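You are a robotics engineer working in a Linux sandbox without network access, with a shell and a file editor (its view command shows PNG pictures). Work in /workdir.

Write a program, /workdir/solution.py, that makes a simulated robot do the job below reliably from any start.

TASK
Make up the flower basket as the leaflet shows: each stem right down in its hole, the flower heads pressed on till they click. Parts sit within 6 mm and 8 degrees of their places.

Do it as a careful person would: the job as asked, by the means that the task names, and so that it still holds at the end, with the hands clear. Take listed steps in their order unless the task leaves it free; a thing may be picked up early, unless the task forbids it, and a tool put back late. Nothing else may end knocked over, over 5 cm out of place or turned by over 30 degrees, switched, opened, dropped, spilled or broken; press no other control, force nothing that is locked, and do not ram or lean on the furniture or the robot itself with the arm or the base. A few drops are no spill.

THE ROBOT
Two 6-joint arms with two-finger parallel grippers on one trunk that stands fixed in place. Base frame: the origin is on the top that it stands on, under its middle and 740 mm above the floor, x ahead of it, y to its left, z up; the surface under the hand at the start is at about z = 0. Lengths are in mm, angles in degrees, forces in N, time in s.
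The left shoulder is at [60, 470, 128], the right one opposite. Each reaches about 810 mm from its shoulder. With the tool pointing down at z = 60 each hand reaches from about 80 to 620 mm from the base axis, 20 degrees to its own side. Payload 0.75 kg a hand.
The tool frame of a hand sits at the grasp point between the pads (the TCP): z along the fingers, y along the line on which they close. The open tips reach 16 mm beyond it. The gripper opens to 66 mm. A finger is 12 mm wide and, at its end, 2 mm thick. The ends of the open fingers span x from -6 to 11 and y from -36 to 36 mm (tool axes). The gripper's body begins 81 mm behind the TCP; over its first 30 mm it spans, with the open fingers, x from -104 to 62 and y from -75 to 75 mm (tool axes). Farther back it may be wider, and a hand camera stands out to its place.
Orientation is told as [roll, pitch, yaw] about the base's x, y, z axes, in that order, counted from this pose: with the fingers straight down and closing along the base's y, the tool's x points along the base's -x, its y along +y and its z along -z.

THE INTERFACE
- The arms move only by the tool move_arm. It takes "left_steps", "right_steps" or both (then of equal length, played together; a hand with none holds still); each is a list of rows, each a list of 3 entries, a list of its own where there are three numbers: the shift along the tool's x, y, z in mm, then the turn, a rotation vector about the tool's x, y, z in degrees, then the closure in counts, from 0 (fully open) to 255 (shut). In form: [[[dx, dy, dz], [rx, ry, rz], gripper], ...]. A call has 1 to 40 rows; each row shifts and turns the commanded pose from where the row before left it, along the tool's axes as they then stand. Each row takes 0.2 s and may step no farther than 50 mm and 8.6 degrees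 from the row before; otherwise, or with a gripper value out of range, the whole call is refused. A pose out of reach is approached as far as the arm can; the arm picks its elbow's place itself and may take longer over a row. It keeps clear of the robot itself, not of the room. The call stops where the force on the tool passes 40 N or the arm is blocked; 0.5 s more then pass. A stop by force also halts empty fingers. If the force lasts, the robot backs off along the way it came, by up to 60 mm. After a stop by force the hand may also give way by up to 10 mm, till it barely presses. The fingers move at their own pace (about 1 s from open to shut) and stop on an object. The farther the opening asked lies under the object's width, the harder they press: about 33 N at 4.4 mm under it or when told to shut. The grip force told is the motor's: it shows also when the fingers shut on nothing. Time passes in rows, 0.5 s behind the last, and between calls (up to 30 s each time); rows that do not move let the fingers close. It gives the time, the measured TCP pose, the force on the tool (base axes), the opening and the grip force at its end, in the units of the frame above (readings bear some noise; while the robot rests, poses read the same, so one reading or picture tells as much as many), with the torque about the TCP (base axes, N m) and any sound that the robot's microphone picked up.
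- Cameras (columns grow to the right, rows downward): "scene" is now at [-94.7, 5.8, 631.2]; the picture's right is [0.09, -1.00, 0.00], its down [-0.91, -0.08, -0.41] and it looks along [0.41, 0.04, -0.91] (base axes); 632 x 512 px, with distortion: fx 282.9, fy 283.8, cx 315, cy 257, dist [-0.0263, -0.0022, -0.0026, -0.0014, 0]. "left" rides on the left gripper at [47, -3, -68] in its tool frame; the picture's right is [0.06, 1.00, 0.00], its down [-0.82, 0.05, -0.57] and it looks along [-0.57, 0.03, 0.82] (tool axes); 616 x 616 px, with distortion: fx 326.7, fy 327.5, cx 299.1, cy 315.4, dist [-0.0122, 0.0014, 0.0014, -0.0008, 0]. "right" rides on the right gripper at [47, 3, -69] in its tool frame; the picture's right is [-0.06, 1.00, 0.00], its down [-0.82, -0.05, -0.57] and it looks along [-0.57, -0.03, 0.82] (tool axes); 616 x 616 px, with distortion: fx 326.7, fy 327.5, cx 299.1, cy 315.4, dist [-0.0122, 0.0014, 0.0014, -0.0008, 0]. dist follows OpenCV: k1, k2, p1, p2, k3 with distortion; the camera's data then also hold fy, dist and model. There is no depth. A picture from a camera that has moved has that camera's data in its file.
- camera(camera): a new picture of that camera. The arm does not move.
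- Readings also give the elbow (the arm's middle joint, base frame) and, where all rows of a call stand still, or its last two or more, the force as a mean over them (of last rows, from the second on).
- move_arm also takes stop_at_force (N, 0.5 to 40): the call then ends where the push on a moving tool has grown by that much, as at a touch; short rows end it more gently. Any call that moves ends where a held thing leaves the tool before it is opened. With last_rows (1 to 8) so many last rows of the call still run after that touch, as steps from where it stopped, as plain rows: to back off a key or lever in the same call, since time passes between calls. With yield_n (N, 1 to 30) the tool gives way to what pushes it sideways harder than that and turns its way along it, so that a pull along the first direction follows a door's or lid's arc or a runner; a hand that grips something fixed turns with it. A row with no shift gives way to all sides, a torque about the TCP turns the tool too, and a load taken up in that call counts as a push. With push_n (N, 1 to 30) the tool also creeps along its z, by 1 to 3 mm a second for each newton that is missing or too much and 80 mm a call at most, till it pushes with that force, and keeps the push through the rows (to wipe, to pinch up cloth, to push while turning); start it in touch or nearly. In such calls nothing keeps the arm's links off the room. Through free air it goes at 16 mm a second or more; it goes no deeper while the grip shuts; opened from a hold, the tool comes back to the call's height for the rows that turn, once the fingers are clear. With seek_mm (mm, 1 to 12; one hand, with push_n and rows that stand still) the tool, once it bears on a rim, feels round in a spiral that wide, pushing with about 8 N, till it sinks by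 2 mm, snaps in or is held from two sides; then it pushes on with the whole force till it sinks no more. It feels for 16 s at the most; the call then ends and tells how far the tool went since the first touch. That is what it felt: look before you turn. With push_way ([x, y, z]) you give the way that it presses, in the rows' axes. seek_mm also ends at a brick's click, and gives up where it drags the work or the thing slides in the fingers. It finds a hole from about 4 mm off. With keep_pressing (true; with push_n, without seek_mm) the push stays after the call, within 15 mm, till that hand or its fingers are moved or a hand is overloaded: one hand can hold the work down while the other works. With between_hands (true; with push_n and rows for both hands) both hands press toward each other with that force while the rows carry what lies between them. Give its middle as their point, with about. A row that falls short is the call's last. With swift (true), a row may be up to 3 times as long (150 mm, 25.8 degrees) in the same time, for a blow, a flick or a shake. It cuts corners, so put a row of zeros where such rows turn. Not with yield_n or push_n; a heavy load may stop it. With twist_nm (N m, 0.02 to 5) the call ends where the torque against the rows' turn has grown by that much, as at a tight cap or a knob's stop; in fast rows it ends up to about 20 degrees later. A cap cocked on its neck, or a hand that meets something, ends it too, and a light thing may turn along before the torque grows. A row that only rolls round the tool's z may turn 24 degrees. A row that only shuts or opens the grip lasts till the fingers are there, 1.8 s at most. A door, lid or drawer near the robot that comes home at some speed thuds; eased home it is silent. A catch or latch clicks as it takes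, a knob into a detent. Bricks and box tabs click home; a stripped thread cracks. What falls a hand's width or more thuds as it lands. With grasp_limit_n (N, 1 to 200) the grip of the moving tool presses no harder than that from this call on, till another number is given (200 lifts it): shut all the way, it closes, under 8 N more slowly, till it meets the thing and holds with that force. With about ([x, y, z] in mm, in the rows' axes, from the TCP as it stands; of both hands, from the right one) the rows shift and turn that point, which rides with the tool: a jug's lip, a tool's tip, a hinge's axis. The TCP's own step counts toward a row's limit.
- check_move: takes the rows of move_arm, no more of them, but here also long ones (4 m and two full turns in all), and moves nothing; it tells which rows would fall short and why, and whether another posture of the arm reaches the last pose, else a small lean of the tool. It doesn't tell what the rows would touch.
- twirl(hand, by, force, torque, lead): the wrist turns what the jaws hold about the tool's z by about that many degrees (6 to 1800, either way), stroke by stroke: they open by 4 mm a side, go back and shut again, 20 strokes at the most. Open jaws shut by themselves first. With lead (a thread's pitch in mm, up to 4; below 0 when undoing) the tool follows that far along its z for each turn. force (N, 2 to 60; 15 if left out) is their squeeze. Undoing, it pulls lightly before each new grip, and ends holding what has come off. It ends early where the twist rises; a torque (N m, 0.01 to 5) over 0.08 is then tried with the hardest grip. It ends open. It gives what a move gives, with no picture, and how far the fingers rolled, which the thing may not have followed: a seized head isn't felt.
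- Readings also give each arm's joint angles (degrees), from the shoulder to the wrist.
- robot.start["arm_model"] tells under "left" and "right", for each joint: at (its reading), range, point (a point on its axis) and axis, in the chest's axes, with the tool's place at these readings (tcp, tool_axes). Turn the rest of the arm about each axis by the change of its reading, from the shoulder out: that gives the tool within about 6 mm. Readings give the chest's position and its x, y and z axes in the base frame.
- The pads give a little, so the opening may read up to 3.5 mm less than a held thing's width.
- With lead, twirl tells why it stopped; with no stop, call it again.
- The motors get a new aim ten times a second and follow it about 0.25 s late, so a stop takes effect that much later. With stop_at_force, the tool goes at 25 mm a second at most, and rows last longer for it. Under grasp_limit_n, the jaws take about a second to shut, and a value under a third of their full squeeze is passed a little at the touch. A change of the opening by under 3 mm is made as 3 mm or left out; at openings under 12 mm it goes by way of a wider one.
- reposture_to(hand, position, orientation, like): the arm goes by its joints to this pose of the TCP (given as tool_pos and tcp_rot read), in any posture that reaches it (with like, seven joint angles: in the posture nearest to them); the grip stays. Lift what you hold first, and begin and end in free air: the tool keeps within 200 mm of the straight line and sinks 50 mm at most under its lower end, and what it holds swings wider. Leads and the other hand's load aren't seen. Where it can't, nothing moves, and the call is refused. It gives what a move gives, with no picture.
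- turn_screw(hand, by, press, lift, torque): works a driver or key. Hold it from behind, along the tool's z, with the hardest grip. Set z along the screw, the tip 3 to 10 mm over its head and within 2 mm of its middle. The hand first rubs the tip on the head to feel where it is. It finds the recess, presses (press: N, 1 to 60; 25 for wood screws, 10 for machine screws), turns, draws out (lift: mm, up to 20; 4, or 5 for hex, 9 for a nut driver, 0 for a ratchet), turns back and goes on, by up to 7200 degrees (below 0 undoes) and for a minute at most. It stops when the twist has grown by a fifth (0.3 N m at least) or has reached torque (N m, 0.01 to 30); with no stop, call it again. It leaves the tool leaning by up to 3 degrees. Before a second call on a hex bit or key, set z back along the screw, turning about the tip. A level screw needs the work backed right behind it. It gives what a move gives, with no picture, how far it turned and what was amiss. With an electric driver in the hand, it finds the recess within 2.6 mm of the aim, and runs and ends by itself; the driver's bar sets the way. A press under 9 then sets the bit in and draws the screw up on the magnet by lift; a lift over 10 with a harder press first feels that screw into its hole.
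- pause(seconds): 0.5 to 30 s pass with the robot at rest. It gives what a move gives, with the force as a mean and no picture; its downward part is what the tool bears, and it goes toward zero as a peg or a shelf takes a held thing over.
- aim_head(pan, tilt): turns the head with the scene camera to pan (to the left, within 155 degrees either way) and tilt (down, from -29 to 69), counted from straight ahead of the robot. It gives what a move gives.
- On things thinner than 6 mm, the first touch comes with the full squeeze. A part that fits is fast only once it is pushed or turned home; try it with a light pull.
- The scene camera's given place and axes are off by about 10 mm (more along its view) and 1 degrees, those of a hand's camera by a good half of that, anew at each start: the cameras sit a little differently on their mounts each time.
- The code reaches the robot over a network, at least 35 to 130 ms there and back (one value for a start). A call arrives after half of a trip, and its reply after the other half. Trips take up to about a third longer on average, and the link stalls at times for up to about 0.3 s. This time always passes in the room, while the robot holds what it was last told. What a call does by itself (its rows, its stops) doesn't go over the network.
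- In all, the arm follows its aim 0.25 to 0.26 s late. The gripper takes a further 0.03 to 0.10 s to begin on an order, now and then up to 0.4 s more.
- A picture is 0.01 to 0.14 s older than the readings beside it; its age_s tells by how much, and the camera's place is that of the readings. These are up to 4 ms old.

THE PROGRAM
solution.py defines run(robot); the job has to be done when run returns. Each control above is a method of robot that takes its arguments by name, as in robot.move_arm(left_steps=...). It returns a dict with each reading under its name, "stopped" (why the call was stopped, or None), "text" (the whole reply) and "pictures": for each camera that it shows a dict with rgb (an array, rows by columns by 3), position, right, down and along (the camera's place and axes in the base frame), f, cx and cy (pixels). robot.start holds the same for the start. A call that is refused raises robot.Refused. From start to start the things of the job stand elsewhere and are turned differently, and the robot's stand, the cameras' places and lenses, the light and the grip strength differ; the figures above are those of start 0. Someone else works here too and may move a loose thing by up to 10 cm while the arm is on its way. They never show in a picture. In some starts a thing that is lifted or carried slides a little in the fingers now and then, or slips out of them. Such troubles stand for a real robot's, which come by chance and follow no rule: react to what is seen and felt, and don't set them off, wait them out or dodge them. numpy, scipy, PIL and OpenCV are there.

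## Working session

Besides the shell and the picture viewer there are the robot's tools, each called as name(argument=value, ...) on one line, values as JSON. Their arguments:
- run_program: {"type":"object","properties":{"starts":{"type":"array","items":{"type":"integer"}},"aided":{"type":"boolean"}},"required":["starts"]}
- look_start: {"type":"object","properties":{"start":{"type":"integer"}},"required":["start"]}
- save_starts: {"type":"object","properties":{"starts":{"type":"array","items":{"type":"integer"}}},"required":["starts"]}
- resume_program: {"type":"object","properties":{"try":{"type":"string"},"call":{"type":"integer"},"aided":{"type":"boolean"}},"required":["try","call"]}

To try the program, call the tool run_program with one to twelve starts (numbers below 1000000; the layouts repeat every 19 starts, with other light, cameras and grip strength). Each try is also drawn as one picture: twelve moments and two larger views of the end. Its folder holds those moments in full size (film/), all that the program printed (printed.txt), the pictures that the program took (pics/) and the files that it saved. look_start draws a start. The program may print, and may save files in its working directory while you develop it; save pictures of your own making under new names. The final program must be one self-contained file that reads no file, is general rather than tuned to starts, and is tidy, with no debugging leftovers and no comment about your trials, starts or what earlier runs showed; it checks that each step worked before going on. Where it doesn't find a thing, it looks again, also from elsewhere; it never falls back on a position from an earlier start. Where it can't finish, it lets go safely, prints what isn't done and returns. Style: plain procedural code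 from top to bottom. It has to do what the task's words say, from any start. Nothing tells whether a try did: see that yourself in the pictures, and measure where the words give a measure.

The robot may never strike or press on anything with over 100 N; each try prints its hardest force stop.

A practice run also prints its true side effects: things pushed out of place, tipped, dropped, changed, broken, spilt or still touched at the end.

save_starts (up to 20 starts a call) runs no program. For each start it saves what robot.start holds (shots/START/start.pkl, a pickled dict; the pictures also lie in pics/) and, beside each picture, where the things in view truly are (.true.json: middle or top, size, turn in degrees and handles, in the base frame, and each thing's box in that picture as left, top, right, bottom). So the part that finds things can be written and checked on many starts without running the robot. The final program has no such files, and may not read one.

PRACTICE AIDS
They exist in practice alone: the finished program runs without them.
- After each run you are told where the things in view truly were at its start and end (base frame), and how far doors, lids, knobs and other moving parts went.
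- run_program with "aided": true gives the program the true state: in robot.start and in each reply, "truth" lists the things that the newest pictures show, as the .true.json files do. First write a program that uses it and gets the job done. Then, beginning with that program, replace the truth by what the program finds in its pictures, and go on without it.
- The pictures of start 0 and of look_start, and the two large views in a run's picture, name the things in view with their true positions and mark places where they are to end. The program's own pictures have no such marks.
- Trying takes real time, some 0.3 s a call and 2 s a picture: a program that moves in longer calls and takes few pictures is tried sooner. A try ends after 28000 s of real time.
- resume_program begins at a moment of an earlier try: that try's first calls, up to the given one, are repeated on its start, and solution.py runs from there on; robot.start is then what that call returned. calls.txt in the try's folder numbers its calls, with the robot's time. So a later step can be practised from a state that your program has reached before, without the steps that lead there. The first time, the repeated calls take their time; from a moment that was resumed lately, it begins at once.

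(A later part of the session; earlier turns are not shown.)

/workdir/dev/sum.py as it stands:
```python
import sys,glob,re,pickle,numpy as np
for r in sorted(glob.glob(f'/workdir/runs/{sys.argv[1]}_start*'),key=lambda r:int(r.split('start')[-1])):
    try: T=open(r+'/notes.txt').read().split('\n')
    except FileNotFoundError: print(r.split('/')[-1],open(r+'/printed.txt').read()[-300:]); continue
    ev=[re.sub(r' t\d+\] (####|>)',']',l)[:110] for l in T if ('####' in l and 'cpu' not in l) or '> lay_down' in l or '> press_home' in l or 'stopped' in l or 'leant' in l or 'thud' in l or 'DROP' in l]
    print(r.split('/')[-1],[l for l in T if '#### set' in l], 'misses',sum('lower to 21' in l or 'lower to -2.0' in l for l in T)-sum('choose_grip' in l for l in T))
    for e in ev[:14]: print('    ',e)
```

run_program(starts=[41,43,45,47,57,58,59,61,63,66,71,75], aided=true)

```text
start 41: the program ran to its end; ended at 556 s after 441 calls; force stops 0; side effects: stem low is still touched; picture: runs/028_start41/film.png
truly, at the start (base frame, mm): foam-filled basket middle [327.0, 47.0, 31.0], turned -88.0 degrees; short stem middle [268.0, -131.0, 44.0], turned -92.0 degrees; long stem middle [326.0, -132.0, 59.0], turned -92.0 degrees; leaf sprig middle [263.0, -296.0, 48.0], turned -92.0 degrees; short stem middle [266.0, -186.0, 44.0], turned -92.0 degrees; long stem middle [324.0, -187.0, 59.0], turned -92.0 degrees; leaf sprig middle [436.0, -298.0, 10.0], turned 140.0 degrees; short stem middle [265.0, -241.0, 44.0], turned -92.0 degrees; long stem middle [323.0, -242.0, 59.0], turned -92.0 degrees; leaf sprig middle [305.0, -312.0, 50.0], turned 173.0 degrees; lily middle [381.0, -189.0, 89.0], turned -92.0 degrees; cosmos head middle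 [290.0, 335.0, 17.0], turned -89.0 degrees; pompom head middle [364.0, 337.0, 24.0], turned -89.0 degrees; cosmos head middle [292.0, 265.0, 17.0], turned -89.0 degrees; pompom head middle [366.0, 267.0, 24.0], turned -89.0 degrees; cosmos head middle [293.0, 195.0, 17.0], turned -89.0 degrees
truly, at the end (base frame, mm): foam-filled basket middle [317.0, 28.0, 31.0], turned -130.0 degrees; short stem middle [414.0, -403.0, 353.0], turned 20.0 degrees; long stem middle [325.0, -132.0, 59.0], turned -92.0 degrees; leaf sprig middle [327.0, 88.0, 66.0], turned 155.0 degrees; short stem middle [274.0, 63.0, 62.0], turned -95.0 degrees; long stem middle [323.0, -187.0, 59.0], turned -92.0 degrees; leaf sprig middle [365.0, -12.0, 66.0], turned 77.0 degrees; short stem middle [369.0, 48.0, 62.0], turned -153.0 degrees; long stem middle [321.0, -242.0, 59.0], turned -92.0 degrees; leaf sprig middle [307.0, -27.0, 66.0], turned 8.0 degrees; lily middle [380.0, -190.0, 89.0], turned -92.0 degrees; cosmos head middle [290.0, 335.0, 17.0], turned -89.0 degrees; pompom head middle [364.0, 337.0, 24.0], turned -89.0 degrees; cosmos head middle [292.0, 265.0, 17.0], turned -89.0 degrees; pompom head middle [366.0, 267.0, 24.0], turned -89.0 degrees; cosmos head middle [293.0, 195.0, 17.0], turned -89.0 degrees
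Trouble: the arm stopped on its way: the held thing left the tool
Trouble: the short stem does not go in
Trouble: the basket has been moved
Trouble: the basket has been moved
Trouble: there is no way to put the short stem down
Trouble: there is no way to put the short stem down
Trouble: there is no way to put the short stem down
Trouble: there is no way to put the short stem down
Trouble: there is no way to put the short stem down
Not done: the hands could not be cleared away: there is no way to put the short stem down
Not done: 1 x short stem not in the basket
Not done: 3 x long stem not in the basket
Not done: 3 x cosmos head not in the basket
Not done: 3 x pompom head not in the basket
Not done: 1 x lily not in the basket
set 5 snaps 0 cpu 45 wall 1102

start 43: the program ran to its end; ended at 1171 s after 971 calls; force stops 0; side effects: none; picture: runs/028_start43/film.png
truly, at the start (base frame, mm): foam-filled basket middle [327.0, 31.0, 31.0], turned 77.0 degrees; short stem middle [261.0, -140.0, 44.0], turned -84.0 degrees; long stem middle [318.0, -134.0, 59.0], turned -84.0 degrees; leaf sprig middle [278.0, -304.0, 48.0], turned -84.0 degrees; short stem middle [266.0, -195.0, 44.0], turned -84.0 degrees; long stem middle [324.0, -189.0, 59.0], turned -84.0 degrees; leaf sprig middle [514.0, -124.0, 10.0], turned -143.0 degrees; short stem middle [272.0, -249.0, 44.0], turned -84.0 degrees; long stem middle [330.0, -243.0, 59.0], turned -84.0 degrees; leaf sprig middle [336.0, -298.0, 48.0], turned -8.0 degrees; lily middle [381.0, -183.0, 89.0], turned -84.0 degrees; cosmos head middle [279.0, 345.0, 17.0], turned -84.0 degrees; pompom head middle [353.0, 352.0, 24.0], turned -84.0 degrees; cosmos head middle [286.0, 275.0, 17.0],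 turned -84.0 degrees; pompom head middle [360.0, 282.0, 24.0], turned -84.0 degrees; cosmos head middle [293.0, 206.0, 17.0], turned -84.0 degrees
truly, at the end (base frame, mm): foam-filled basket middle [327.0, 33.0, 31.0], turned 77.0 degrees; short stem middle [310.0, 86.0, 62.0], turned -72.0 degrees; long stem middle [293.0, 42.0, 77.0], turned -82.0 degrees; leaf sprig middle [369.0, 79.0, 66.0], turned -90.0 degrees; short stem middle [381.0, 22.0, 62.0], turned -80.0 degrees; long stem middle [336.0, 1.0, 77.0], turned -117.0 degrees; leaf sprig middle [345.0, -25.0, 66.0], turned 112.0 degrees; short stem middle [288.0, -8.0, 62.0], turned -101.0 degrees; long stem middle [350.0, 60.0, 77.0], turned -77.0 degrees; leaf sprig middle [267.0, 47.0, 66.0], turned 32.0 degrees; lily middle [329.0, 35.0, 107.0], turned -83.0 degrees; cosmos head middle [309.0, 85.0, 107.0], turned -86.0 degrees; pompom head middle [293.0, 42.0, 144.0], turned -91.0 degrees; cosmos head middle [288.0, -8.0, 107.0], turned -83.0 degrees; pompom head middle [334.0, 3.0, 144.0], turned -110.0 degrees; cosmos head middle [381.0, 23.0, 107.0], turned -45.0 degrees
Trouble: the arm stopped on its way: the held thing left the tool
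Trouble: the basket has been moved
Trouble: the long stem does not go in
Trouble: the pompom head did not stay in its place
Trouble: the arm stopped on its way: the held thing left the tool
Trouble: the pompom head does not go in
set 16 snaps 6 cpu 75 wall 2072

start 45: the program ran to its end; ended at 882 s after 692 calls; force stops 0; side effects: none; picture: runs/028_start45/film.png
truly, at the start (base frame, mm): foam-filled basket middle [304.0, 37.0, 31.0], turned -98.0 degrees; short stem middle [249.0, -117.0, 44.0], turned -93.0 degrees; long stem middle [306.0, -120.0, 59.0], turned -93.0 degrees; leaf sprig middle [298.0, -285.0, 48.0], turned 123.0 degrees; short stem middle [246.0, -172.0, 44.0], turned -93.0 degrees; long stem middle [304.0, -175.0, 59.0], turned -93.0 degrees; leaf sprig middle [379.0, -291.0, 50.0], turned 61.0 degrees; short stem middle [243.0, -227.0, 44.0], turned -93.0 degrees; long stem middle [301.0, -230.0, 59.0], turned -93.0 degrees; leaf sprig middle [358.0, -233.0, 48.0], turned -93.0 degrees; lily middle [360.0, -179.0, 89.0], turned -93.0 degrees; cosmos head middle [262.0, 334.0, 17.0], turned -83.0 degrees; pompom head middle [336.0, 343.0, 24.0], turned -83.0 degrees; cosmos head middle [271.0, 264.0, 17.0], turned -83.0 degrees; pompom head middle [344.0, 273.0, 24.0], turned -83.0 degrees; cosmos head middle [279.0, 195.0, 17.0], turned -83.0 degrees
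truly, at the end (base frame, mm): foam-filled basket middle [304.0, 38.0, 31.0], turned -98.0 degrees; short stem middle [339.0, 83.0, 62.0], turned -105.0 degrees; long stem middle [281.0, 10.0, 77.0], turned -45.0 degrees; leaf sprig middle [281.0, 95.0, 66.0], turned 141.0 degrees; short stem middle [249.0, 46.0, 62.0], turned -73.0 degrees; long stem middle [291.0, 71.0, 77.0], turned -31.0 degrees; leaf sprig middle [267.0, -12.0, 66.0], turned -84.0 degrees; short stem middle [325.0, -14.0, 62.0], turned -119.0 degrees; long stem middle [340.0, 32.0, 77.0], turned 94.0 degrees; leaf sprig middle [366.0, 29.0, 66.0], turned -161.0 degrees; lily middle [307.0, 38.0, 107.0], turned -97.0 degrees; cosmos head middle [249.0, 46.0, 107.0], turned -66.0 degrees; pompom head middle [279.0, 10.0, 144.0], turned -117.0 degrees; cosmos head middle [324.0, -12.0, 107.0], turned -110.0 degrees; pompom head middle [341.0, 31.0, 144.0], turned -108.0 degrees; cosmos head middle [339.0, 84.0, 107.0], turned -70.0 degrees
Trouble: the arm stopped on its way: the held thing left the tool
Trouble: the basket has been moved
Trouble: the basket has been moved
Trouble: the arm stopped on its way: the held thing left the tool
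set 16 snaps 6 cpu 55 wall 1645

start 47: the program ran to its end; ended at 896 s after 713 calls; force stops 0; side effects: none; picture: runs/028_start47/film.png
truly, at the start (base frame, mm): foam-filled basket middle [324.0, -83.0, 31.0], turned -97.0 degrees; short stem middle [267.0, -233.0, 44.0], turned -90.0 degrees; long stem middle [325.0, -232.0, 59.0], turned -90.0 degrees; leaf sprig middle [267.0, -397.0, 48.0], turned -90.0 degrees; short stem middle [267.0, -288.0, 44.0], turned -90.0 degrees; long stem middle [325.0, -287.0, 59.0], turned -90.0 degrees; leaf sprig middle [325.0, -397.0, 48.0], turned -90.0 degrees; short stem middle [267.0, -343.0, 44.0], turned -90.0 degrees; long stem middle [325.0, -342.0, 59.0], turned -90.0 degrees; leaf sprig middle [436.0, -195.0, 10.0], turned -149.0 degrees; lily middle [382.0, -288.0, 89.0], turned -90.0 degrees; cosmos head middle [285.0, 253.0, 17.0], turned -92.0 degrees; pompom head middle [359.0, 250.0, 24.0], turned -92.0 degrees; cosmos head middle [282.0, 183.0, 17.0], turned -92.0 degrees; pompom head middle [356.0, 180.0, 24.0], turned -92.0 degrees; cosmos head middle [279.0, 113.0, 17.0], turned -92.0 degrees
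truly, at the end (base frame, mm): foam-filled basket middle [324.0, -82.0, 31.0], turned -97.0 degrees; long stem middle [303.0, -112.0, 77.0], turned -44.0 degrees; leaf sprig middle [385.0, -89.0, 66.0], turned -65.0 degrees; short stem middle [268.0, -75.0, 62.0], turned -83.0 degrees; long stem middle [357.0, -86.0, 77.0], turned -105.0 degrees; leaf sprig middle [301.0, -25.0, 66.0], turned -43.0 degrees; short stem middle [357.0, -37.0, 62.0], turned -53.0 degrees; long stem middle [311.0, -49.0, 77.0], turned -38.0 degrees; leaf sprig middle [287.0, -132.0, 66.0], turned 35.0 degrees; lily middle [325.0, -80.0, 107.0], turned -53.0 degrees; cosmos head middle [345.0, -135.0, 107.0], turned -144.0 degrees; pompom head middle [311.0, -47.0, 144.0], turned -43.0 degrees; cosmos head middle [357.0, -37.0, 107.0], turned -72.0 degrees; pompom head middle [355.0, -86.0, 144.0], turned -119.0 degrees; cosmos head middle [267.0, -73.0, 107.0], turned -59.0 degrees; pompom head middle [302.0, -114.0, 144.0], turned -98.0 degrees
Trouble: the arm stopped on its way: the held thing left the tool
Trouble: the long stem is not where it was
Trouble: the basket has been moved
Trouble: the arm stopped on its way: the held thing left the tool
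set 16 snaps 6 cpu 55 wall 1620

start 57: the program ran to its end; ended at 930 s after 738 calls; force stops 0; side effects: none; picture: runs/028_start57/film.png
truly, at the start (base frame, mm): foam-filled basket middle [270.0, 28.0, 31.0], turned 157.0 degrees; short stem middle [262.0, -143.0, 44.0], turned -84.0 degrees; long stem middle [320.0, -137.0, 59.0], turned -84.0 degrees; leaf sprig middle [453.0, -177.0, 10.0], turned -153.0 degrees; short stem middle [267.0, -198.0, 44.0], turned -84.0 degrees; long stem middle [325.0, -192.0, 59.0], turned -84.0 degrees; leaf sprig middle [336.0, -301.0, 48.0], turned -84.0 degrees; short stem middle [273.0, -252.0, 44.0], turned -84.0 degrees; long stem middle [330.0, -247.0, 59.0], turned -84.0 degrees; leaf sprig middle [388.0, -241.0, 48.0], turned -84.0 degrees; lily middle [382.0, -187.0, 89.0], turned -84.0 degrees; cosmos head middle [289.0, 359.0, 17.0], turned -94.0 degrees; pompom head middle [363.0, 353.0, 24.0], turned -94.0 degrees; cosmos head middle [284.0, 289.0, 17.0], turned -94.0 degrees; pompom head middle [357.0, 283.0, 24.0], turned -94.0 degrees; cosmos head middle [278.0, 219.0, 17.0], turned -94.0 degrees
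truly, at the end (base frame, mm): foam-filled basket middle [269.0, 29.0, 31.0], turned 157.0 degrees; short stem middle [302.0, -16.0, 62.0], turned -70.0 degrees; long stem middle [256.0, -2.0, 77.0], turned -29.0 degrees; leaf sprig middle [244.0, -29.0, 66.0], turned -129.0 degrees; long stem middle [305.0, 33.0, 77.0], turned -112.0 degrees; leaf sprig middle [231.0, 79.0, 66.0], turned -30.0 degrees; short stem middle [213.0, 23.0, 62.0], turned -90.0 degrees; long stem middle [248.0, 58.0, 77.0], turned -34.0 degrees; leaf sprig middle [329.0, 36.0, 66.0], turned -129.0 degrees; lily middle [267.0, 31.0, 107.0], turned 47.0 degrees; cosmos head middle [212.0, 24.0, 107.0], turned 120.0 degrees; pompom head middle [257.0, 0.0, 144.0], turned -123.0 degrees; cosmos head middle [300.0, -16.0, 107.0], turned -109.0 degrees; pompom head middle [308.0, 33.0, 144.0], turned -81.0 degrees; cosmos head middle [290.0, 82.0, 107.0], turned -136.0 degrees; pompom head middle [247.0, 60.0, 144.0], turned -124.0 degrees
Trouble: the basket has been moved
Trouble: the arm stopped on its way: the held thing left the tool
Trouble: the cosmos head is not where it was
Trouble: the pompom head is not where it was
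Trouble: the arm stopped on its way: the held thing left the tool
set 16 snaps 6 cpu 66 wall 1669

start 58: the program ran to its end; ended at 740 s after 601 calls; force stops 0; side effects: none; picture: runs/028_start58/film.png
truly, at the start (base frame, mm): foam-filled basket middle [274.0, -11.0, 31.0], turned -86.0 degrees; short stem middle [226.0, -191.0, 44.0], turned -106.0 degrees; long stem middle [282.0, -207.0, 59.0], turned -106.0 degrees; leaf sprig middle [181.0, -350.0, 48.0], turned -106.0 degrees; short stem middle [211.0, -244.0, 44.0], turned -106.0 degrees; long stem middle [267.0, -260.0, 59.0], turned -106.0 degrees; leaf sprig middle [236.0, -366.0, 48.0], turned -106.0 degrees; short stem middle [196.0, -297.0, 44.0], turned -106.0 degrees; long stem middle [252.0, -313.0, 59.0], turned -106.0 degrees; leaf sprig middle [320.0, -361.0, 50.0], turned 75.0 degrees; lily middle [341.0, -193.0, 12.0], turned 67.0 degrees; cosmos head middle [225.0, 295.0, 17.0], turned -93.0 degrees; pompom head middle [299.0, 291.0, 24.0], turned -93.0 degrees; cosmos head middle [221.0, 225.0, 17.0], turned -93.0 degrees; pompom head middle [295.0, 221.0, 24.0], turned -93.0 degrees; cosmos head middle [217.0, 156.0, 17.0], turned -93.0 degrees
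truly, at the end (base frame, mm): foam-filled basket middle [275.0, -9.0, 31.0], turned -87.0 degrees; short stem middle [301.0, 40.0, 62.0], turned -121.0 degrees; long stem middle [260.0, -41.0, 77.0], turned -89.0 degrees; leaf sprig middle [337.0, -5.0, 66.0], turned 36.0 degrees; short stem middle [220.0, -12.0, 62.0], turned -37.0 degrees; long stem middle [257.0, 20.0, 77.0], turned -90.0 degrees; leaf sprig middle [241.0, 42.0, 66.0], turned -143.0 degrees; short stem middle [306.0, -56.0, 62.0], turned -24.0 degrees; long stem middle [310.0, -6.0, 77.0], turned -96.0 degrees; leaf sprig middle [247.0, -65.0, 66.0], turned -94.0 degrees; lily middle [342.0, -192.0, 12.0], turned 64.0 degrees; cosmos head middle [306.0, -56.0, 107.0], turned -21.0 degrees; pompom head middle [259.0, 20.0, 144.0], turned -133.0 degrees; cosmos head middle [301.0, 40.0, 107.0], turned 157.0 degrees; pompom head middle [309.0, -5.0, 144.0], turned -108.0 degrees; cosmos head middle [221.0, -10.0, 107.0], turned -41.0 degrees
Trouble: the leaf sprig is not where it was
Trouble: the arm stopped on its way: the held thing left the tool
Trouble: the long stem is not where it was set
Trouble: the arm stopped on its way: the held thing left the tool
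Trouble: there is no room to take a lily
Trouble: there is no room to take a lily
Trouble: there is no room to take a lily
Trouble: there is no room to take a lily
Trouble: there is no room to take a lily
Trouble: there is no room to take a lily
Trouble: there is no room to take a lily
Trouble: there is no room to take a lily
Not done: 1 x lily not in the basket
set 15 snaps 6 cpu 51 wall 1434

start 59: the program ran to its end; ended at 820 s after 667 calls; force stops 0; side effects: none; picture: runs/028_start59/film.png
truly, at the start (base frame, mm): foam-filled basket middle [314.0, 40.0, 31.0], turned -90.0 degrees; short stem middle [262.0, -125.0, 44.0], turned -85.0 degrees; long stem middle [320.0, -119.0, 59.0], turned -85.0 degrees; leaf sprig middle [277.0, -289.0, 48.0], turned -85.0 degrees; short stem middle [267.0, -179.0, 44.0], turned -85.0 degrees; long stem middle [325.0, -174.0, 59.0], turned -85.0 degrees; leaf sprig middle [335.0, -283.0, 48.0], turned -85.0 degrees; short stem middle [272.0, -234.0, 44.0], turned -85.0 degrees; long stem middle [330.0, -229.0, 59.0], turned -85.0 degrees; leaf sprig middle [388.0, -223.0, 48.0], turned -85.0 degrees; lily middle [381.0, -169.0, 89.0], turned -85.0 degrees; cosmos head middle [267.0, 332.0, 17.0], turned -86.0 degrees; pompom head middle [341.0, 337.0, 24.0], turned -86.0 degrees; cosmos head middle [272.0, 262.0, 17.0], turned -86.0 degrees; pompom head middle [346.0, 268.0, 24.0], turned -86.0 degrees; cosmos head middle [278.0, 192.0, 17.0], turned -86.0 degrees
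truly, at the end (base frame, mm): foam-filled basket middle [315.0, 41.0, 31.0], turned -89.0 degrees; short stem middle [259.0, 40.0, 62.0], turned -73.0 degrees; long stem middle [349.0, 42.0, 77.0], turned -70.0 degrees; leaf sprig middle [377.0, 43.0, 66.0], turned -84.0 degrees; short stem middle [343.0, -6.0, 62.0], turned -78.0 degrees; long stem middle [296.0, 71.0, 77.0], turned -41.0 degrees; leaf sprig middle [283.0, 94.0, 66.0], turned -50.0 degrees; long stem middle [297.0, 11.0, 77.0], turned -54.0 degrees; leaf sprig middle [285.0, -13.0, 66.0], turned 135.0 degrees; lily middle [317.0, 41.0, 107.0], turned -25.0 degrees; cosmos head middle [339.0, 91.0, 107.0], turned -52.0 degrees; pompom head middle [347.0, 43.0, 144.0], turned -114.0 degrees; cosmos head middle [259.0, 40.0, 107.0], turned -64.0 degrees; pompom head middle [296.0, 71.0, 144.0], turned 136.0 degrees; cosmos head middle [342.0, -5.0, 107.0], turned -23.0 degrees; pompom head middle [295.0, 11.0, 144.0], turned -107.0 degrees
Trouble: the short stem is not where it was
Trouble: the short stem is not where it was
Trouble: the arm stopped on its way: the held thing left the tool
Trouble: the arm stopped on its way: the held thing left the tool
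set 16 snaps 6 cpu 50 wall 1551

start 61: the program ran to its end; ended at 1007 s after 806 calls; force stops 1, the hardest at 44 N; side effects: none; picture: runs/028_start61/film.png
truly, at the start (base frame, mm): foam-filled basket middle [323.0, 31.0, 31.0], turned -89.0 degrees; short stem middle [267.0, -133.0, 44.0], turned -90.0 degrees; long stem middle [325.0, -132.0, 59.0], turned -90.0 degrees; leaf sprig middle [248.0, -291.0, 50.0], turned -62.0 degrees; short stem middle [267.0, -188.0, 44.0], turned -90.0 degrees; long stem middle [325.0, -187.0, 59.0], turned -90.0 degrees; leaf sprig middle [325.0, -297.0, 48.0], turned -90.0 degrees; short stem middle [267.0, -243.0, 44.0], turned -90.0 degrees; long stem middle [325.0, -242.0, 59.0], turned -90.0 degrees; leaf sprig middle [419.0, -327.0, 10.0], turned 158.0 degrees; lily middle [396.0, -28.0, 12.0], turned 142.0 degrees; cosmos head middle [280.0, 347.0, 17.0], turned -85.0 degrees; pompom head middle [354.0, 353.0, 24.0], turned -85.0 degrees; cosmos head middle [286.0, 277.0, 17.0], turned -85.0 degrees; pompom head middle [360.0, 284.0, 24.0], turned -85.0 degrees; cosmos head middle [293.0, 207.0, 17.0], turned -85.0 degrees
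truly, at the end (base frame, mm): foam-filled basket middle [323.0, 31.0, 31.0], turned -90.0 degrees; short stem middle [351.0, -18.0, 62.0], turned -42.0 degrees; long stem middle [305.0, 63.0, 77.0], turned -92.0 degrees; leaf sprig middle [384.0, 31.0, 66.0], turned 69.0 degrees; short stem middle [266.0, 31.0, 62.0], turned -76.0 degrees; long stem middle [357.0, 32.0, 77.0], turned -116.0 degrees; leaf sprig middle [291.0, 85.0, 66.0], turned -48.0 degrees; long stem middle [306.0, 2.0, 77.0], turned -73.0 degrees; leaf sprig middle [292.0, -23.0, 66.0], turned 63.0 degrees; lily middle [323.0, 33.0, 107.0], turned 6.0 degrees; cosmos head middle [264.0, 31.0, 107.0], turned -37.0 degrees; pompom head middle [308.0, 5.0, 144.0], turned -107.0 degrees; cosmos head middle [351.0, -18.0, 107.0], turned -102.0 degrees; pompom head middle [305.0, 65.0, 144.0], turned -117.0 degrees; cosmos head middle [349.0, 80.0, 107.0], turned -131.0 degrees; pompom head middle [356.0, 34.0, 144.0], turned -109.0 degrees
Trouble: the arm stopped: stopped in row 4 (right hand): the force on the tool passed its limit at 44 N (the readings are from after the stop); the commanded pose is now the measured one
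Trouble: the arm stopped on its way: the held thing left the tool
Trouble: the short stem did not stay in its place
Trouble: the arm stopped on its way: the held thing left the tool
set 16 snaps 6 cpu 74 wall 1764

start 63: the program ran to its end; ended at 951 s after 733 calls; force stops 0; side effects: none; picture: runs/028_start63/film.png
truly, at the start (base frame, mm): foam-filled basket middle [338.0, -6.0, 31.0], turned -92.0 degrees; short stem middle [277.0, -178.0, 44.0], turned -92.0 degrees; long stem middle [335.0, -180.0, 59.0], turned -92.0 degrees; leaf sprig middle [271.0, -343.0, 48.0], turned -92.0 degrees; short stem middle [275.0, -233.0, 44.0], turned -92.0 degrees; long stem middle [333.0, -235.0, 59.0], turned -92.0 degrees; leaf sprig middle [355.0, -517.0, 10.0], turned -109.0 degrees; short stem middle [273.0, -288.0, 44.0], turned -92.0 degrees; long stem middle [331.0, -290.0, 59.0], turned -92.0 degrees; leaf sprig middle [555.0, -231.0, 11.0], turned 128.0 degrees; lily middle [446.0, -194.0, 12.0], turned -162.0 degrees; cosmos head middle [289.0, 285.0, 17.0], turned -90.0 degrees; pompom head middle [363.0, 285.0, 24.0], turned -90.0 degrees; cosmos head middle [289.0, 215.0, 17.0], turned -90.0 degrees; pompom head middle [363.0, 215.0, 24.0], turned -90.0 degrees; cosmos head middle [289.0, 145.0, 17.0], turned -90.0 degrees
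truly, at the end (base frame, mm): foam-filled basket middle [341.0, -2.0, 31.0], turned -93.0 degrees; long stem middle [321.0, -33.0, 77.0], turned -79.0 degrees; leaf sprig middle [311.0, 53.0, 66.0], turned -52.0 degrees; short stem middle [285.0, 1.0, 62.0], turned -86.0 degrees; long stem middle [375.0, -3.0, 77.0], turned -97.0 degrees; leaf sprig middle [306.0, -55.0, 66.0], turned -89.0 degrees; short stem middle [371.0, 44.0, 62.0], turned -76.0 degrees; long stem middle [324.0, 30.0, 77.0], turned -47.0 degrees; leaf sprig middle [403.0, -6.0, 66.0], turned -105.0 degrees; lily middle [339.0, -1.0, 107.0], turned 170.0 degrees; cosmos head middle [285.0, 1.0, 107.0], turned -63.0 degrees; pompom head middle [319.0, -34.0, 144.0], turned -111.0 degrees; cosmos head middle [371.0, 44.0, 107.0], turned -141.0 degrees; pompom head middle [323.0, 33.0, 144.0], turned -133.0 degrees; cosmos head middle [367.0, -52.0, 107.0], turned -104.0 degrees; pompom head middle [374.0, -2.0, 144.0], turned -92.0 degrees
Trouble: the leaf sprig is not where it was
Trouble: the leaf sprig is not where it was
Trouble: the arm stopped on its way: the held thing left the tool
Trouble: the pompom head is not where it was
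Trouble: the lily is not where it was
Trouble: the arm stopped on its way: the held thing left the tool
set 16 snaps 6 cpu 66 wall 1697

start 66: the program ran to its end; ended at 960 s after 756 calls; force stops 0; side effects: none; picture: runs/028_start66/film.png
truly, at the start (base frame, mm): foam-filled basket middle [324.0, -83.0, 31.0], turned -97.0 degrees; short stem middle [267.0, -232.0, 44.0], turned -90.0 degrees; long stem middle [325.0, -232.0, 59.0], turned -90.0 degrees; leaf sprig middle [267.0, -397.0, 48.0], turned -90.0 degrees; short stem middle [267.0, -287.0, 44.0], turned -90.0 degrees; long stem middle [325.0, -287.0, 59.0], turned -90.0 degrees; leaf sprig middle [325.0, -397.0, 48.0], turned -90.0 degrees; short stem middle [267.0, -342.0, 44.0], turned -90.0 degrees; long stem middle [325.0, -342.0, 59.0], turned -90.0 degrees; leaf sprig middle [436.0, -195.0, 10.0], turned -149.0 degrees; lily middle [382.0, -288.0, 89.0], turned -90.0 degrees; cosmos head middle [285.0, 253.0, 17.0], turned -92.0 degrees; pompom head middle [359.0, 250.0, 24.0], turned -92.0 degrees; cosmos head middle [282.0, 183.0, 17.0], turned -92.0 degrees; pompom head middle [356.0, 180.0, 24.0], turned -92.0 degrees; cosmos head middle [279.0, 113.0, 17.0], turned -92.0 degrees
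truly, at the end (base frame, mm): foam-filled basket middle [324.0, -79.0, 31.0], turned -98.0 degrees; short stem middle [345.0, -131.0, 62.0], turned -145.0 degrees; long stem middle [304.0, -106.0, 77.0], turned -77.0 degrees; leaf sprig middle [386.0, -88.0, 66.0], turned 54.0 degrees; short stem middle [268.0, -71.0, 62.0], turned -91.0 degrees; long stem middle [359.0, -83.0, 77.0], turned 14.0 degrees; leaf sprig middle [300.0, -20.0, 66.0], turned -54.0 degrees; short stem middle [359.0, -34.0, 62.0], turned -74.0 degrees; long stem middle [311.0, -45.0, 77.0], turned -46.0 degrees; leaf sprig middle [285.0, -129.0, 66.0], turned 38.0 degrees; lily middle [323.0, -79.0, 107.0], turned -67.0 degrees; cosmos head middle [344.0, -132.0, 107.0], turned -156.0 degrees; pompom head middle [313.0, -44.0, 144.0], turned -123.0 degrees; cosmos head middle [360.0, -32.0, 107.0], turned -63.0 degrees; pompom head middle [361.0, -82.0, 144.0], turned -103.0 degrees; cosmos head middle [267.0, -70.0, 107.0], turned -6.0 degrees
Trouble: the arm stopped on its way: the held thing left the tool
Trouble: the arm stopped on its way: the held thing left the tool
set 16 snaps 6 cpu 61 wall 1736

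start 71: the program ran to its end; ended at 965 s after 763 calls; force stops 0; side effects: none; picture: runs/028_start71/film.png
truly, at the start (base frame, mm): foam-filled basket middle [302.0, 32.0, 31.0], turned -84.0 degrees; short stem middle [267.0, -133.0, 44.0], turned -90.0 degrees; long stem middle [325.0, -132.0, 59.0], turned -90.0 degrees; leaf sprig middle [250.0, -297.0, 44.0], turned 77.0 degrees; short stem middle [267.0, -188.0, 44.0], turned -90.0 degrees; long stem middle [325.0, -187.0, 59.0], turned -90.0 degrees; leaf sprig middle [352.0, -318.0, 50.0], turned -40.0 degrees; short stem middle [267.0, -243.0, 44.0], turned -90.0 degrees; long stem middle [325.0, -242.0, 59.0], turned -90.0 degrees; leaf sprig middle [438.0, -74.0, 10.0], turned -31.0 degrees; lily middle [425.0, -155.0, 12.0], turned -168.0 degrees; cosmos head middle [264.0, 360.0, 17.0], turned -87.0 degrees; pompom head middle [338.0, 364.0, 24.0], turned -87.0 degrees; cosmos head middle [269.0, 290.0, 17.0], turned -87.0 degrees; pompom head middle [342.0, 294.0, 24.0], turned -87.0 degrees; cosmos head middle [273.0, 220.0, 17.0], turned -87.0 degrees
truly, at the end (base frame, mm): foam-filled basket middle [303.0, 33.0, 31.0], turned -83.0 degrees; long stem middle [290.0, 1.0, 77.0], turned -73.0 degrees; leaf sprig middle [266.0, 82.0, 66.0], turned 137.0 degrees; short stem middle [337.0, -12.0, 62.0], turned -89.0 degrees; long stem middle [282.0, 61.0, 77.0], turned -51.0 degrees; leaf sprig middle [364.0, 39.0, 66.0], turned -6.0 degrees; short stem middle [247.0, 26.0, 62.0], turned -123.0 degrees; long stem middle [337.0, 37.0, 77.0], turned -96.0 degrees; leaf sprig middle [278.0, -25.0, 66.0], turned -73.0 degrees; lily middle [305.0, 32.0, 107.0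], turned 179.0 degrees; cosmos head middle [325.0, 84.0, 107.0], turned -61.0 degrees; pompom head middle [337.0, 37.0, 144.0], turned -133.0 degrees; cosmos head middle [337.0, -12.0, 107.0], turned -105.0 degrees; pompom head middle [282.0, 61.0, 144.0], turned -138.0 degrees; cosmos head middle [247.0, 26.0, 107.0], turned 11.0 degrees; pompom head middle [292.0, 0.0, 144.0], turned -108.0 degrees
Trouble: the arm stopped on its way: the held thing left the tool
Trouble: the cosmos head is not where it was
Trouble: the pompom head is not where it was
Trouble: the arm stopped on its way: the held thing left the tool
set 16 snaps 6 cpu 72 wall 1725

start 75: the program ran to its end; ended at 1355 s after 983 calls; force stops 3, the hardest at 58 N; side effects: bloom low on the floor; picture: runs/028_start75/film.png
truly, at the start (base frame, mm): foam-filled basket middle [283.0, 15.0, 31.0], turned -100.0 degrees; short stem middle [196.0, -127.0, 44.0], turned -92.0 degrees; long stem middle [254.0, -129.0, 59.0], turned -92.0 degrees; leaf sprig middle [380.0, -21.0, 44.0], turned -81.0 degrees; short stem middle [194.0, -182.0, 44.0], turned -92.0 degrees; long stem middle [252.0, -184.0, 59.0], turned -92.0 degrees; leaf sprig middle [283.0, -317.0, 44.0], turned -8.0 degrees; short stem middle [193.0, -237.0, 44.0], turned -92.0 degrees; long stem middle [251.0, -239.0, 59.0], turned -92.0 degrees; leaf sprig middle [350.0, -266.0, 10.0], turned -176.0 degrees; lily middle [309.0, -185.0, 89.0], turned -91.0 degrees; cosmos head middle [231.0, 326.0, 17.0], turned -87.0 degrees; pompom head middle [305.0, 331.0, 24.0], turned -87.0 degrees; cosmos head middle [235.0, 257.0, 17.0], turned -87.0 degrees; pompom head middle [309.0, 261.0, 24.0], turned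 -87.0 degrees; cosmos head middle [239.0, 187.0, 17.0], turned -87.0 degrees
truly, at the end (base frame, mm): foam-filled basket middle [134.0, 18.0, 31.0], turned 41.0 degrees; short stem middle [440.0, 398.0, 5.0], turned 42.0 degrees; long stem middle [123.0, -13.0, 77.0], turned 156.0 degrees; leaf sprig middle [115.0, -40.0, 66.0], turned 109.0 degrees; short stem middle [171.0, -24.0, 62.0], turned 141.0 degrees; long stem middle [110.0, 46.0, 77.0], turned 146.0 degrees; leaf sprig middle [94.0, 65.0, 66.0], turned 122.0 degrees; short stem middle [73.0, 31.0, 64.0], turned 78.0 degrees; long stem middle [169.0, 27.0, 77.0], turned 116.0 degrees; leaf sprig middle [196.0, 32.0, 66.0], turned 2.0 degrees; lily middle [308.0, -188.0, 89.0], turned -91.0 degrees; pompom head middle [305.0, 330.0, 24.0], turned -87.0 degrees; cosmos head middle [55.0, -9.0, 71.0], turned -29.0 degrees; pompom head middle [309.0, 260.0, 24.0], turned -87.0 degrees; cosmos head middle [406.0, -466.0, 14.0], turned -82.0 degrees; pompom head middle [313.0, 191.0, 24.0], turned -87.0 degrees
Trouble: the basket has been moved
Trouble: the short stem is not where it was
Trouble: the arm stopped on its way: the held thing left the tool
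Trouble: the arm stopped on its way: stopped in row 32 (left hand): the held thing left the tool; the commanded pose is now the measured one
Trouble: the arm stopped: stopped in row 7 (left hand): the held thing left the tool; the commanded pose is now the measured one
Trouble: the arm stopped: stopped in row 11 (left hand): the force on the tool passed its limit at 40 N (the readings are from after the stop); the commanded pose is now the measured one
Trouble: the arm stopped: stopped in row 11 (left hand): the force on the tool passed its limit at 40 N (the readings are from after the stop); the commanded pose is now the measured one
Trouble: the arm stopped: stopped in row 11 (left hand): the force on the tool passed its limit at 58 N (the readings are from after the stop); the commanded pose is now the measured one
Trouble: the short stem is not where it was set
Trouble: the arm stopped on its way: stopped (right hand): the arm was blocked; the commanded pose is now the measured one
Trouble: the arm stopped on its way: stopped (right hand): the arm was blocked (upper arm on something outside); the commanded pose is now the measured one
Not done: 1 x short stem not in the basket
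Not done: 3 x cosmos head not in the basket
Not done: 3 x pompom head not in the basket
Not done: 1 x lily not in the basket
set 8 snaps 2 cpu 120 wall 2443
```

```bash
cd /workdir; python dev/sum.py 028 | grep -v 'held thing left' | grep 'start\|press\|moved\|stopped' | cut -c1-120 | head -90; grep -h 'lily' runs/028_start58/notes.txt runs/027_start39/notes.txt runs/026_start20/notes.txt | grep 'choose\|search\|prepare' | cut -c1-260
```

```text
028_start41 ['[440 t556] #### set 5 snaps 0 cpu 45 wall 1102'] misses 3
     [102 t130] DROP-like: moved basket [-61.71 -12.1   -0.  ]
     [281 t366] DROP-like: moved basket [-53.66   2.76  -0.  ]
     [389] Trouble: the basket has been moved
     [420] Trouble: the basket has been moved
028_start43 ['[967 t1171] #### set 16 snaps 6 cpu 75 wall 2072'] misses 7
     [328 t400] DROP-like: moved basket [-26.7    1.34  -0.  ]
     [331] Trouble: the basket has been moved
     [397 t485] DROP-like: moved basket [-28.61  -5.25  -0.  ]
     [529 t626] DROP-like: no press
     [534] press_home 
     [647 t767] DROP-like: no press
028_start45 ['[690 t882] #### set 16 snaps 6 cpu 55 wall 1645'] misses -2
     [265 t337] DROP-like: moved basket [-45.32  -0.75  -0.  ]
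     [269] Trouble: the basket has been moved
     [382 t481] DROP-like: moved basket [79.73 20.27 -0.  ]
     [386] Trouble: the basket has been moved
     [479 t600] DROP-like: no press
     [484] press_home 
     [591 t748] DROP-like: no press
     [596] press_home 
028_start47 ['[710 t896] #### set 16 snaps 6 cpu 55 wall 1620'] misses -3
     [328 t414] DROP-like: moved rack [-48.23   8.88  -0.  ]
     [349 t443] DROP-like: moved basket [-76.12  -4.68  -0.  ]
     [368] Trouble: the basket has been moved
028_start57 ['[737 t930] #### set 16 snaps 6 cpu 66 wall 1669'] misses -4
     [92 t114] DROP-like: moved basket [-32.68  -1.85  -0.  ]
     [96] Trouble: the basket has been moved
     [436 t541] DROP-like: moved tray [59.59 -5.88 -0.  ]
     [557 t687] DROP-like: no press
     [562] press_home 
     [606 t750] DROP-like: no press
     [611] press_home 
     [647 t802] DROP-like: no press
     [652] press_home 
028_start58 ['[600 t738] #### set 15 snaps 6 cpu 51 wall 1434'] misses -3
     [84 t108] DROP-like: moved rack [-48.99  -7.91  -0.  ]
     [468 t585] DROP-like: moved basket [-70.64  19.64  -0.  ]
     [575] press_home 
028_start59 ['[667 t820] #### set 16 snaps 6 cpu 50 wall 1551'] misses -4
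     [167 t201] DROP-like: moved rack [35.07 -3.97 -0.  ]
     [208 t250] DROP-like: moved rack [-28.84  -0.07  -0.  ]
     [380 t453] DROP-like: no press
     [385] press_home 
     [494 t593] DROP-like: no press
     [499] press_home 
     [588 t715] DROP-like: no press
     [593] press_home 
028_start61 ['[803 t1007] #### set 16 snaps 6 cpu 74 wall 1764'] misses -5
     [104 t128] DROP-like: moved rack [71.32 10.71 -0.  ]
     !! 110 stopped in row 4 (right hand): the force on the tool passed its limit at 44 N (the readings are from af
     [110] Trouble: the arm stopped: stopped in row 4 (right hand): the force on the tool passed its limit at 44 N 
     [291 t362] DROP-like: moved basket [-43.63   1.62  -0.  ]
     [567 t705] DROP-like: no press
     [572] press_home 
028_start63 ['[730 t950] #### set 16 snaps 6 cpu 66 wall 1697'] misses -6
     [69 t85] DROP-like: moved rack [ 72.68 -20.12  -0.  ]
     [81 t103] DROP-like: moved rack [-78.45 -22.67  -0.  ]
     [512 t652] DROP-like: no press
     [517] press_home 
028_start66 ['[755 t960] #### set 16 snaps 6 cpu 61 wall 1736'] misses -4
     [91 t113] DROP-like: moved basket [28.16 -0.32 -0.  ]
     [154 t198] DROP-like: moved rack [-25.89   1.55  -0.  ]
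     [470 t598] DROP-like: no press
     [475] press_home 
     [611 t776] DROP-like: no press
     [616] press_home 
028_start71 ['[762 t965] #### set 16 snaps 6 cpu 72 wall 1725'] misses -5
     [123 t158] DROP-like: moved rack [38.03  8.67 -0.  ]
     [492 t621] DROP-like: no press
     [497] press_home 
     [509 t642] DROP-like: moved tray [-37.05   7.1   -0.  ]
     [700 t877] DROP-like: no press
     [705] press_home 
028_start75 ['[980 t1355] #### set 8 snaps 2 cpu 120 wall 2443'] misses -11
     [243 t338] DROP-like: moved basket [-53.23  12.38  -0.  ]
     [246] Trouble: the basket has been moved
     [280 t376] DROP-like: moved rack [56.75 -7.6  -0.  ]
     [510 t673] DROP-like: no press
     [515] press_home 
[44 t52] search lily [ 344.42 -192.59   11.07] tilt 83.8 worth 1.41 true-est [-3.42 -0.41  0.93] tilt 84 z [-20.0, 44.0] cpu 1.8
[50 t62] search lily [ 344.86 -192.28   13.38] tilt 83.7 worth 1.79 true-est [-3.86 -0.72 -1.38] tilt 84 z [-20.0, 44.0] cpu 2.0
[56 t71] prepare lily [ 344.86 -192.28   13.38] tilt 83.7; leaf sprig [ 322.2  -359.4    50.23] tilt 94.3 n=16 walls (np.float64(676.0), np.float64(-628.0)) basket [ 275.82   -8.59 -116.9 ] cpu 14.2
[48 t57] search lily [ 347.23 -192.63    8.84] tilt 82.3 worth 1.22 true-est [-6.23 -0.37  3.16] tilt 84 z [-20.0, 44.0] 
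[54 t67] search lily [ 345.68 -192.12   12.96] tilt 83.4 worth 1.79 true-est [-4.68 -0.88 -0.96] tilt 84 z [-20.0, 44.0] 
[60 t75] prepare lily [ 345.68 -192.12   12.96] tilt 83.4; leaf sprig [ 323.46 -359.46   48.95] tilt 94.1 n=16 walls (np.float64(684.0), np.float64(-632.0)) basket [ 277.33   -8.86 -116.97] cpu 11.8
[611 t798] choose_grip == lily [ 345.68 -192.12   12.96] tilt 83.4 hold ['right', 155.0, 80.0, 9.0] worth 4.0 open 60 lean 3 
[625 t814] search lily [ 328.27 -142.17   11.28] tilt 83.5 worth 1.79 true-est [-5.27 -1.83  0.72] tilt 84 z [-28.0, 53.0] 
[625 t814] choose_grip == lily [ 328.27 -142.17   11.28] tilt 83.5 hold ['right', 155.0, 80.0, 9.0] worth 4.0 open 60 lean 12 
[46 t54] search lily [ 346.13 -192.67    9.91] tilt 84.8 worth 1.48 true-est [-5.13 -0.33  2.09] tilt 84 z [-20.0, 44.0] 
[52 t63] search lily [ 345.72 -192.43   13.09] tilt 83.3 worth 1.82 true-est [-4.72 -0.57 -1.09] tilt 84 z [-20.0, 44.0] 
[58 t70] prepare lily [ 345.72 -192.43   13.09] tilt 83.3; leaf sprig [ 322.57 -359.24   48.35] tilt 93.3 n=16 walls (np.float64(684.0), np.float64(-628.0)) basket [277.21  -9.32   2.85] cpu 10.6
[550 t666] choose_grip == lily [ 345.72 -192.43   13.09] tilt 83.3 hold ['right', 155.0, 50.0, 9.0] worth 3.6 open 60 lean 35 
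```

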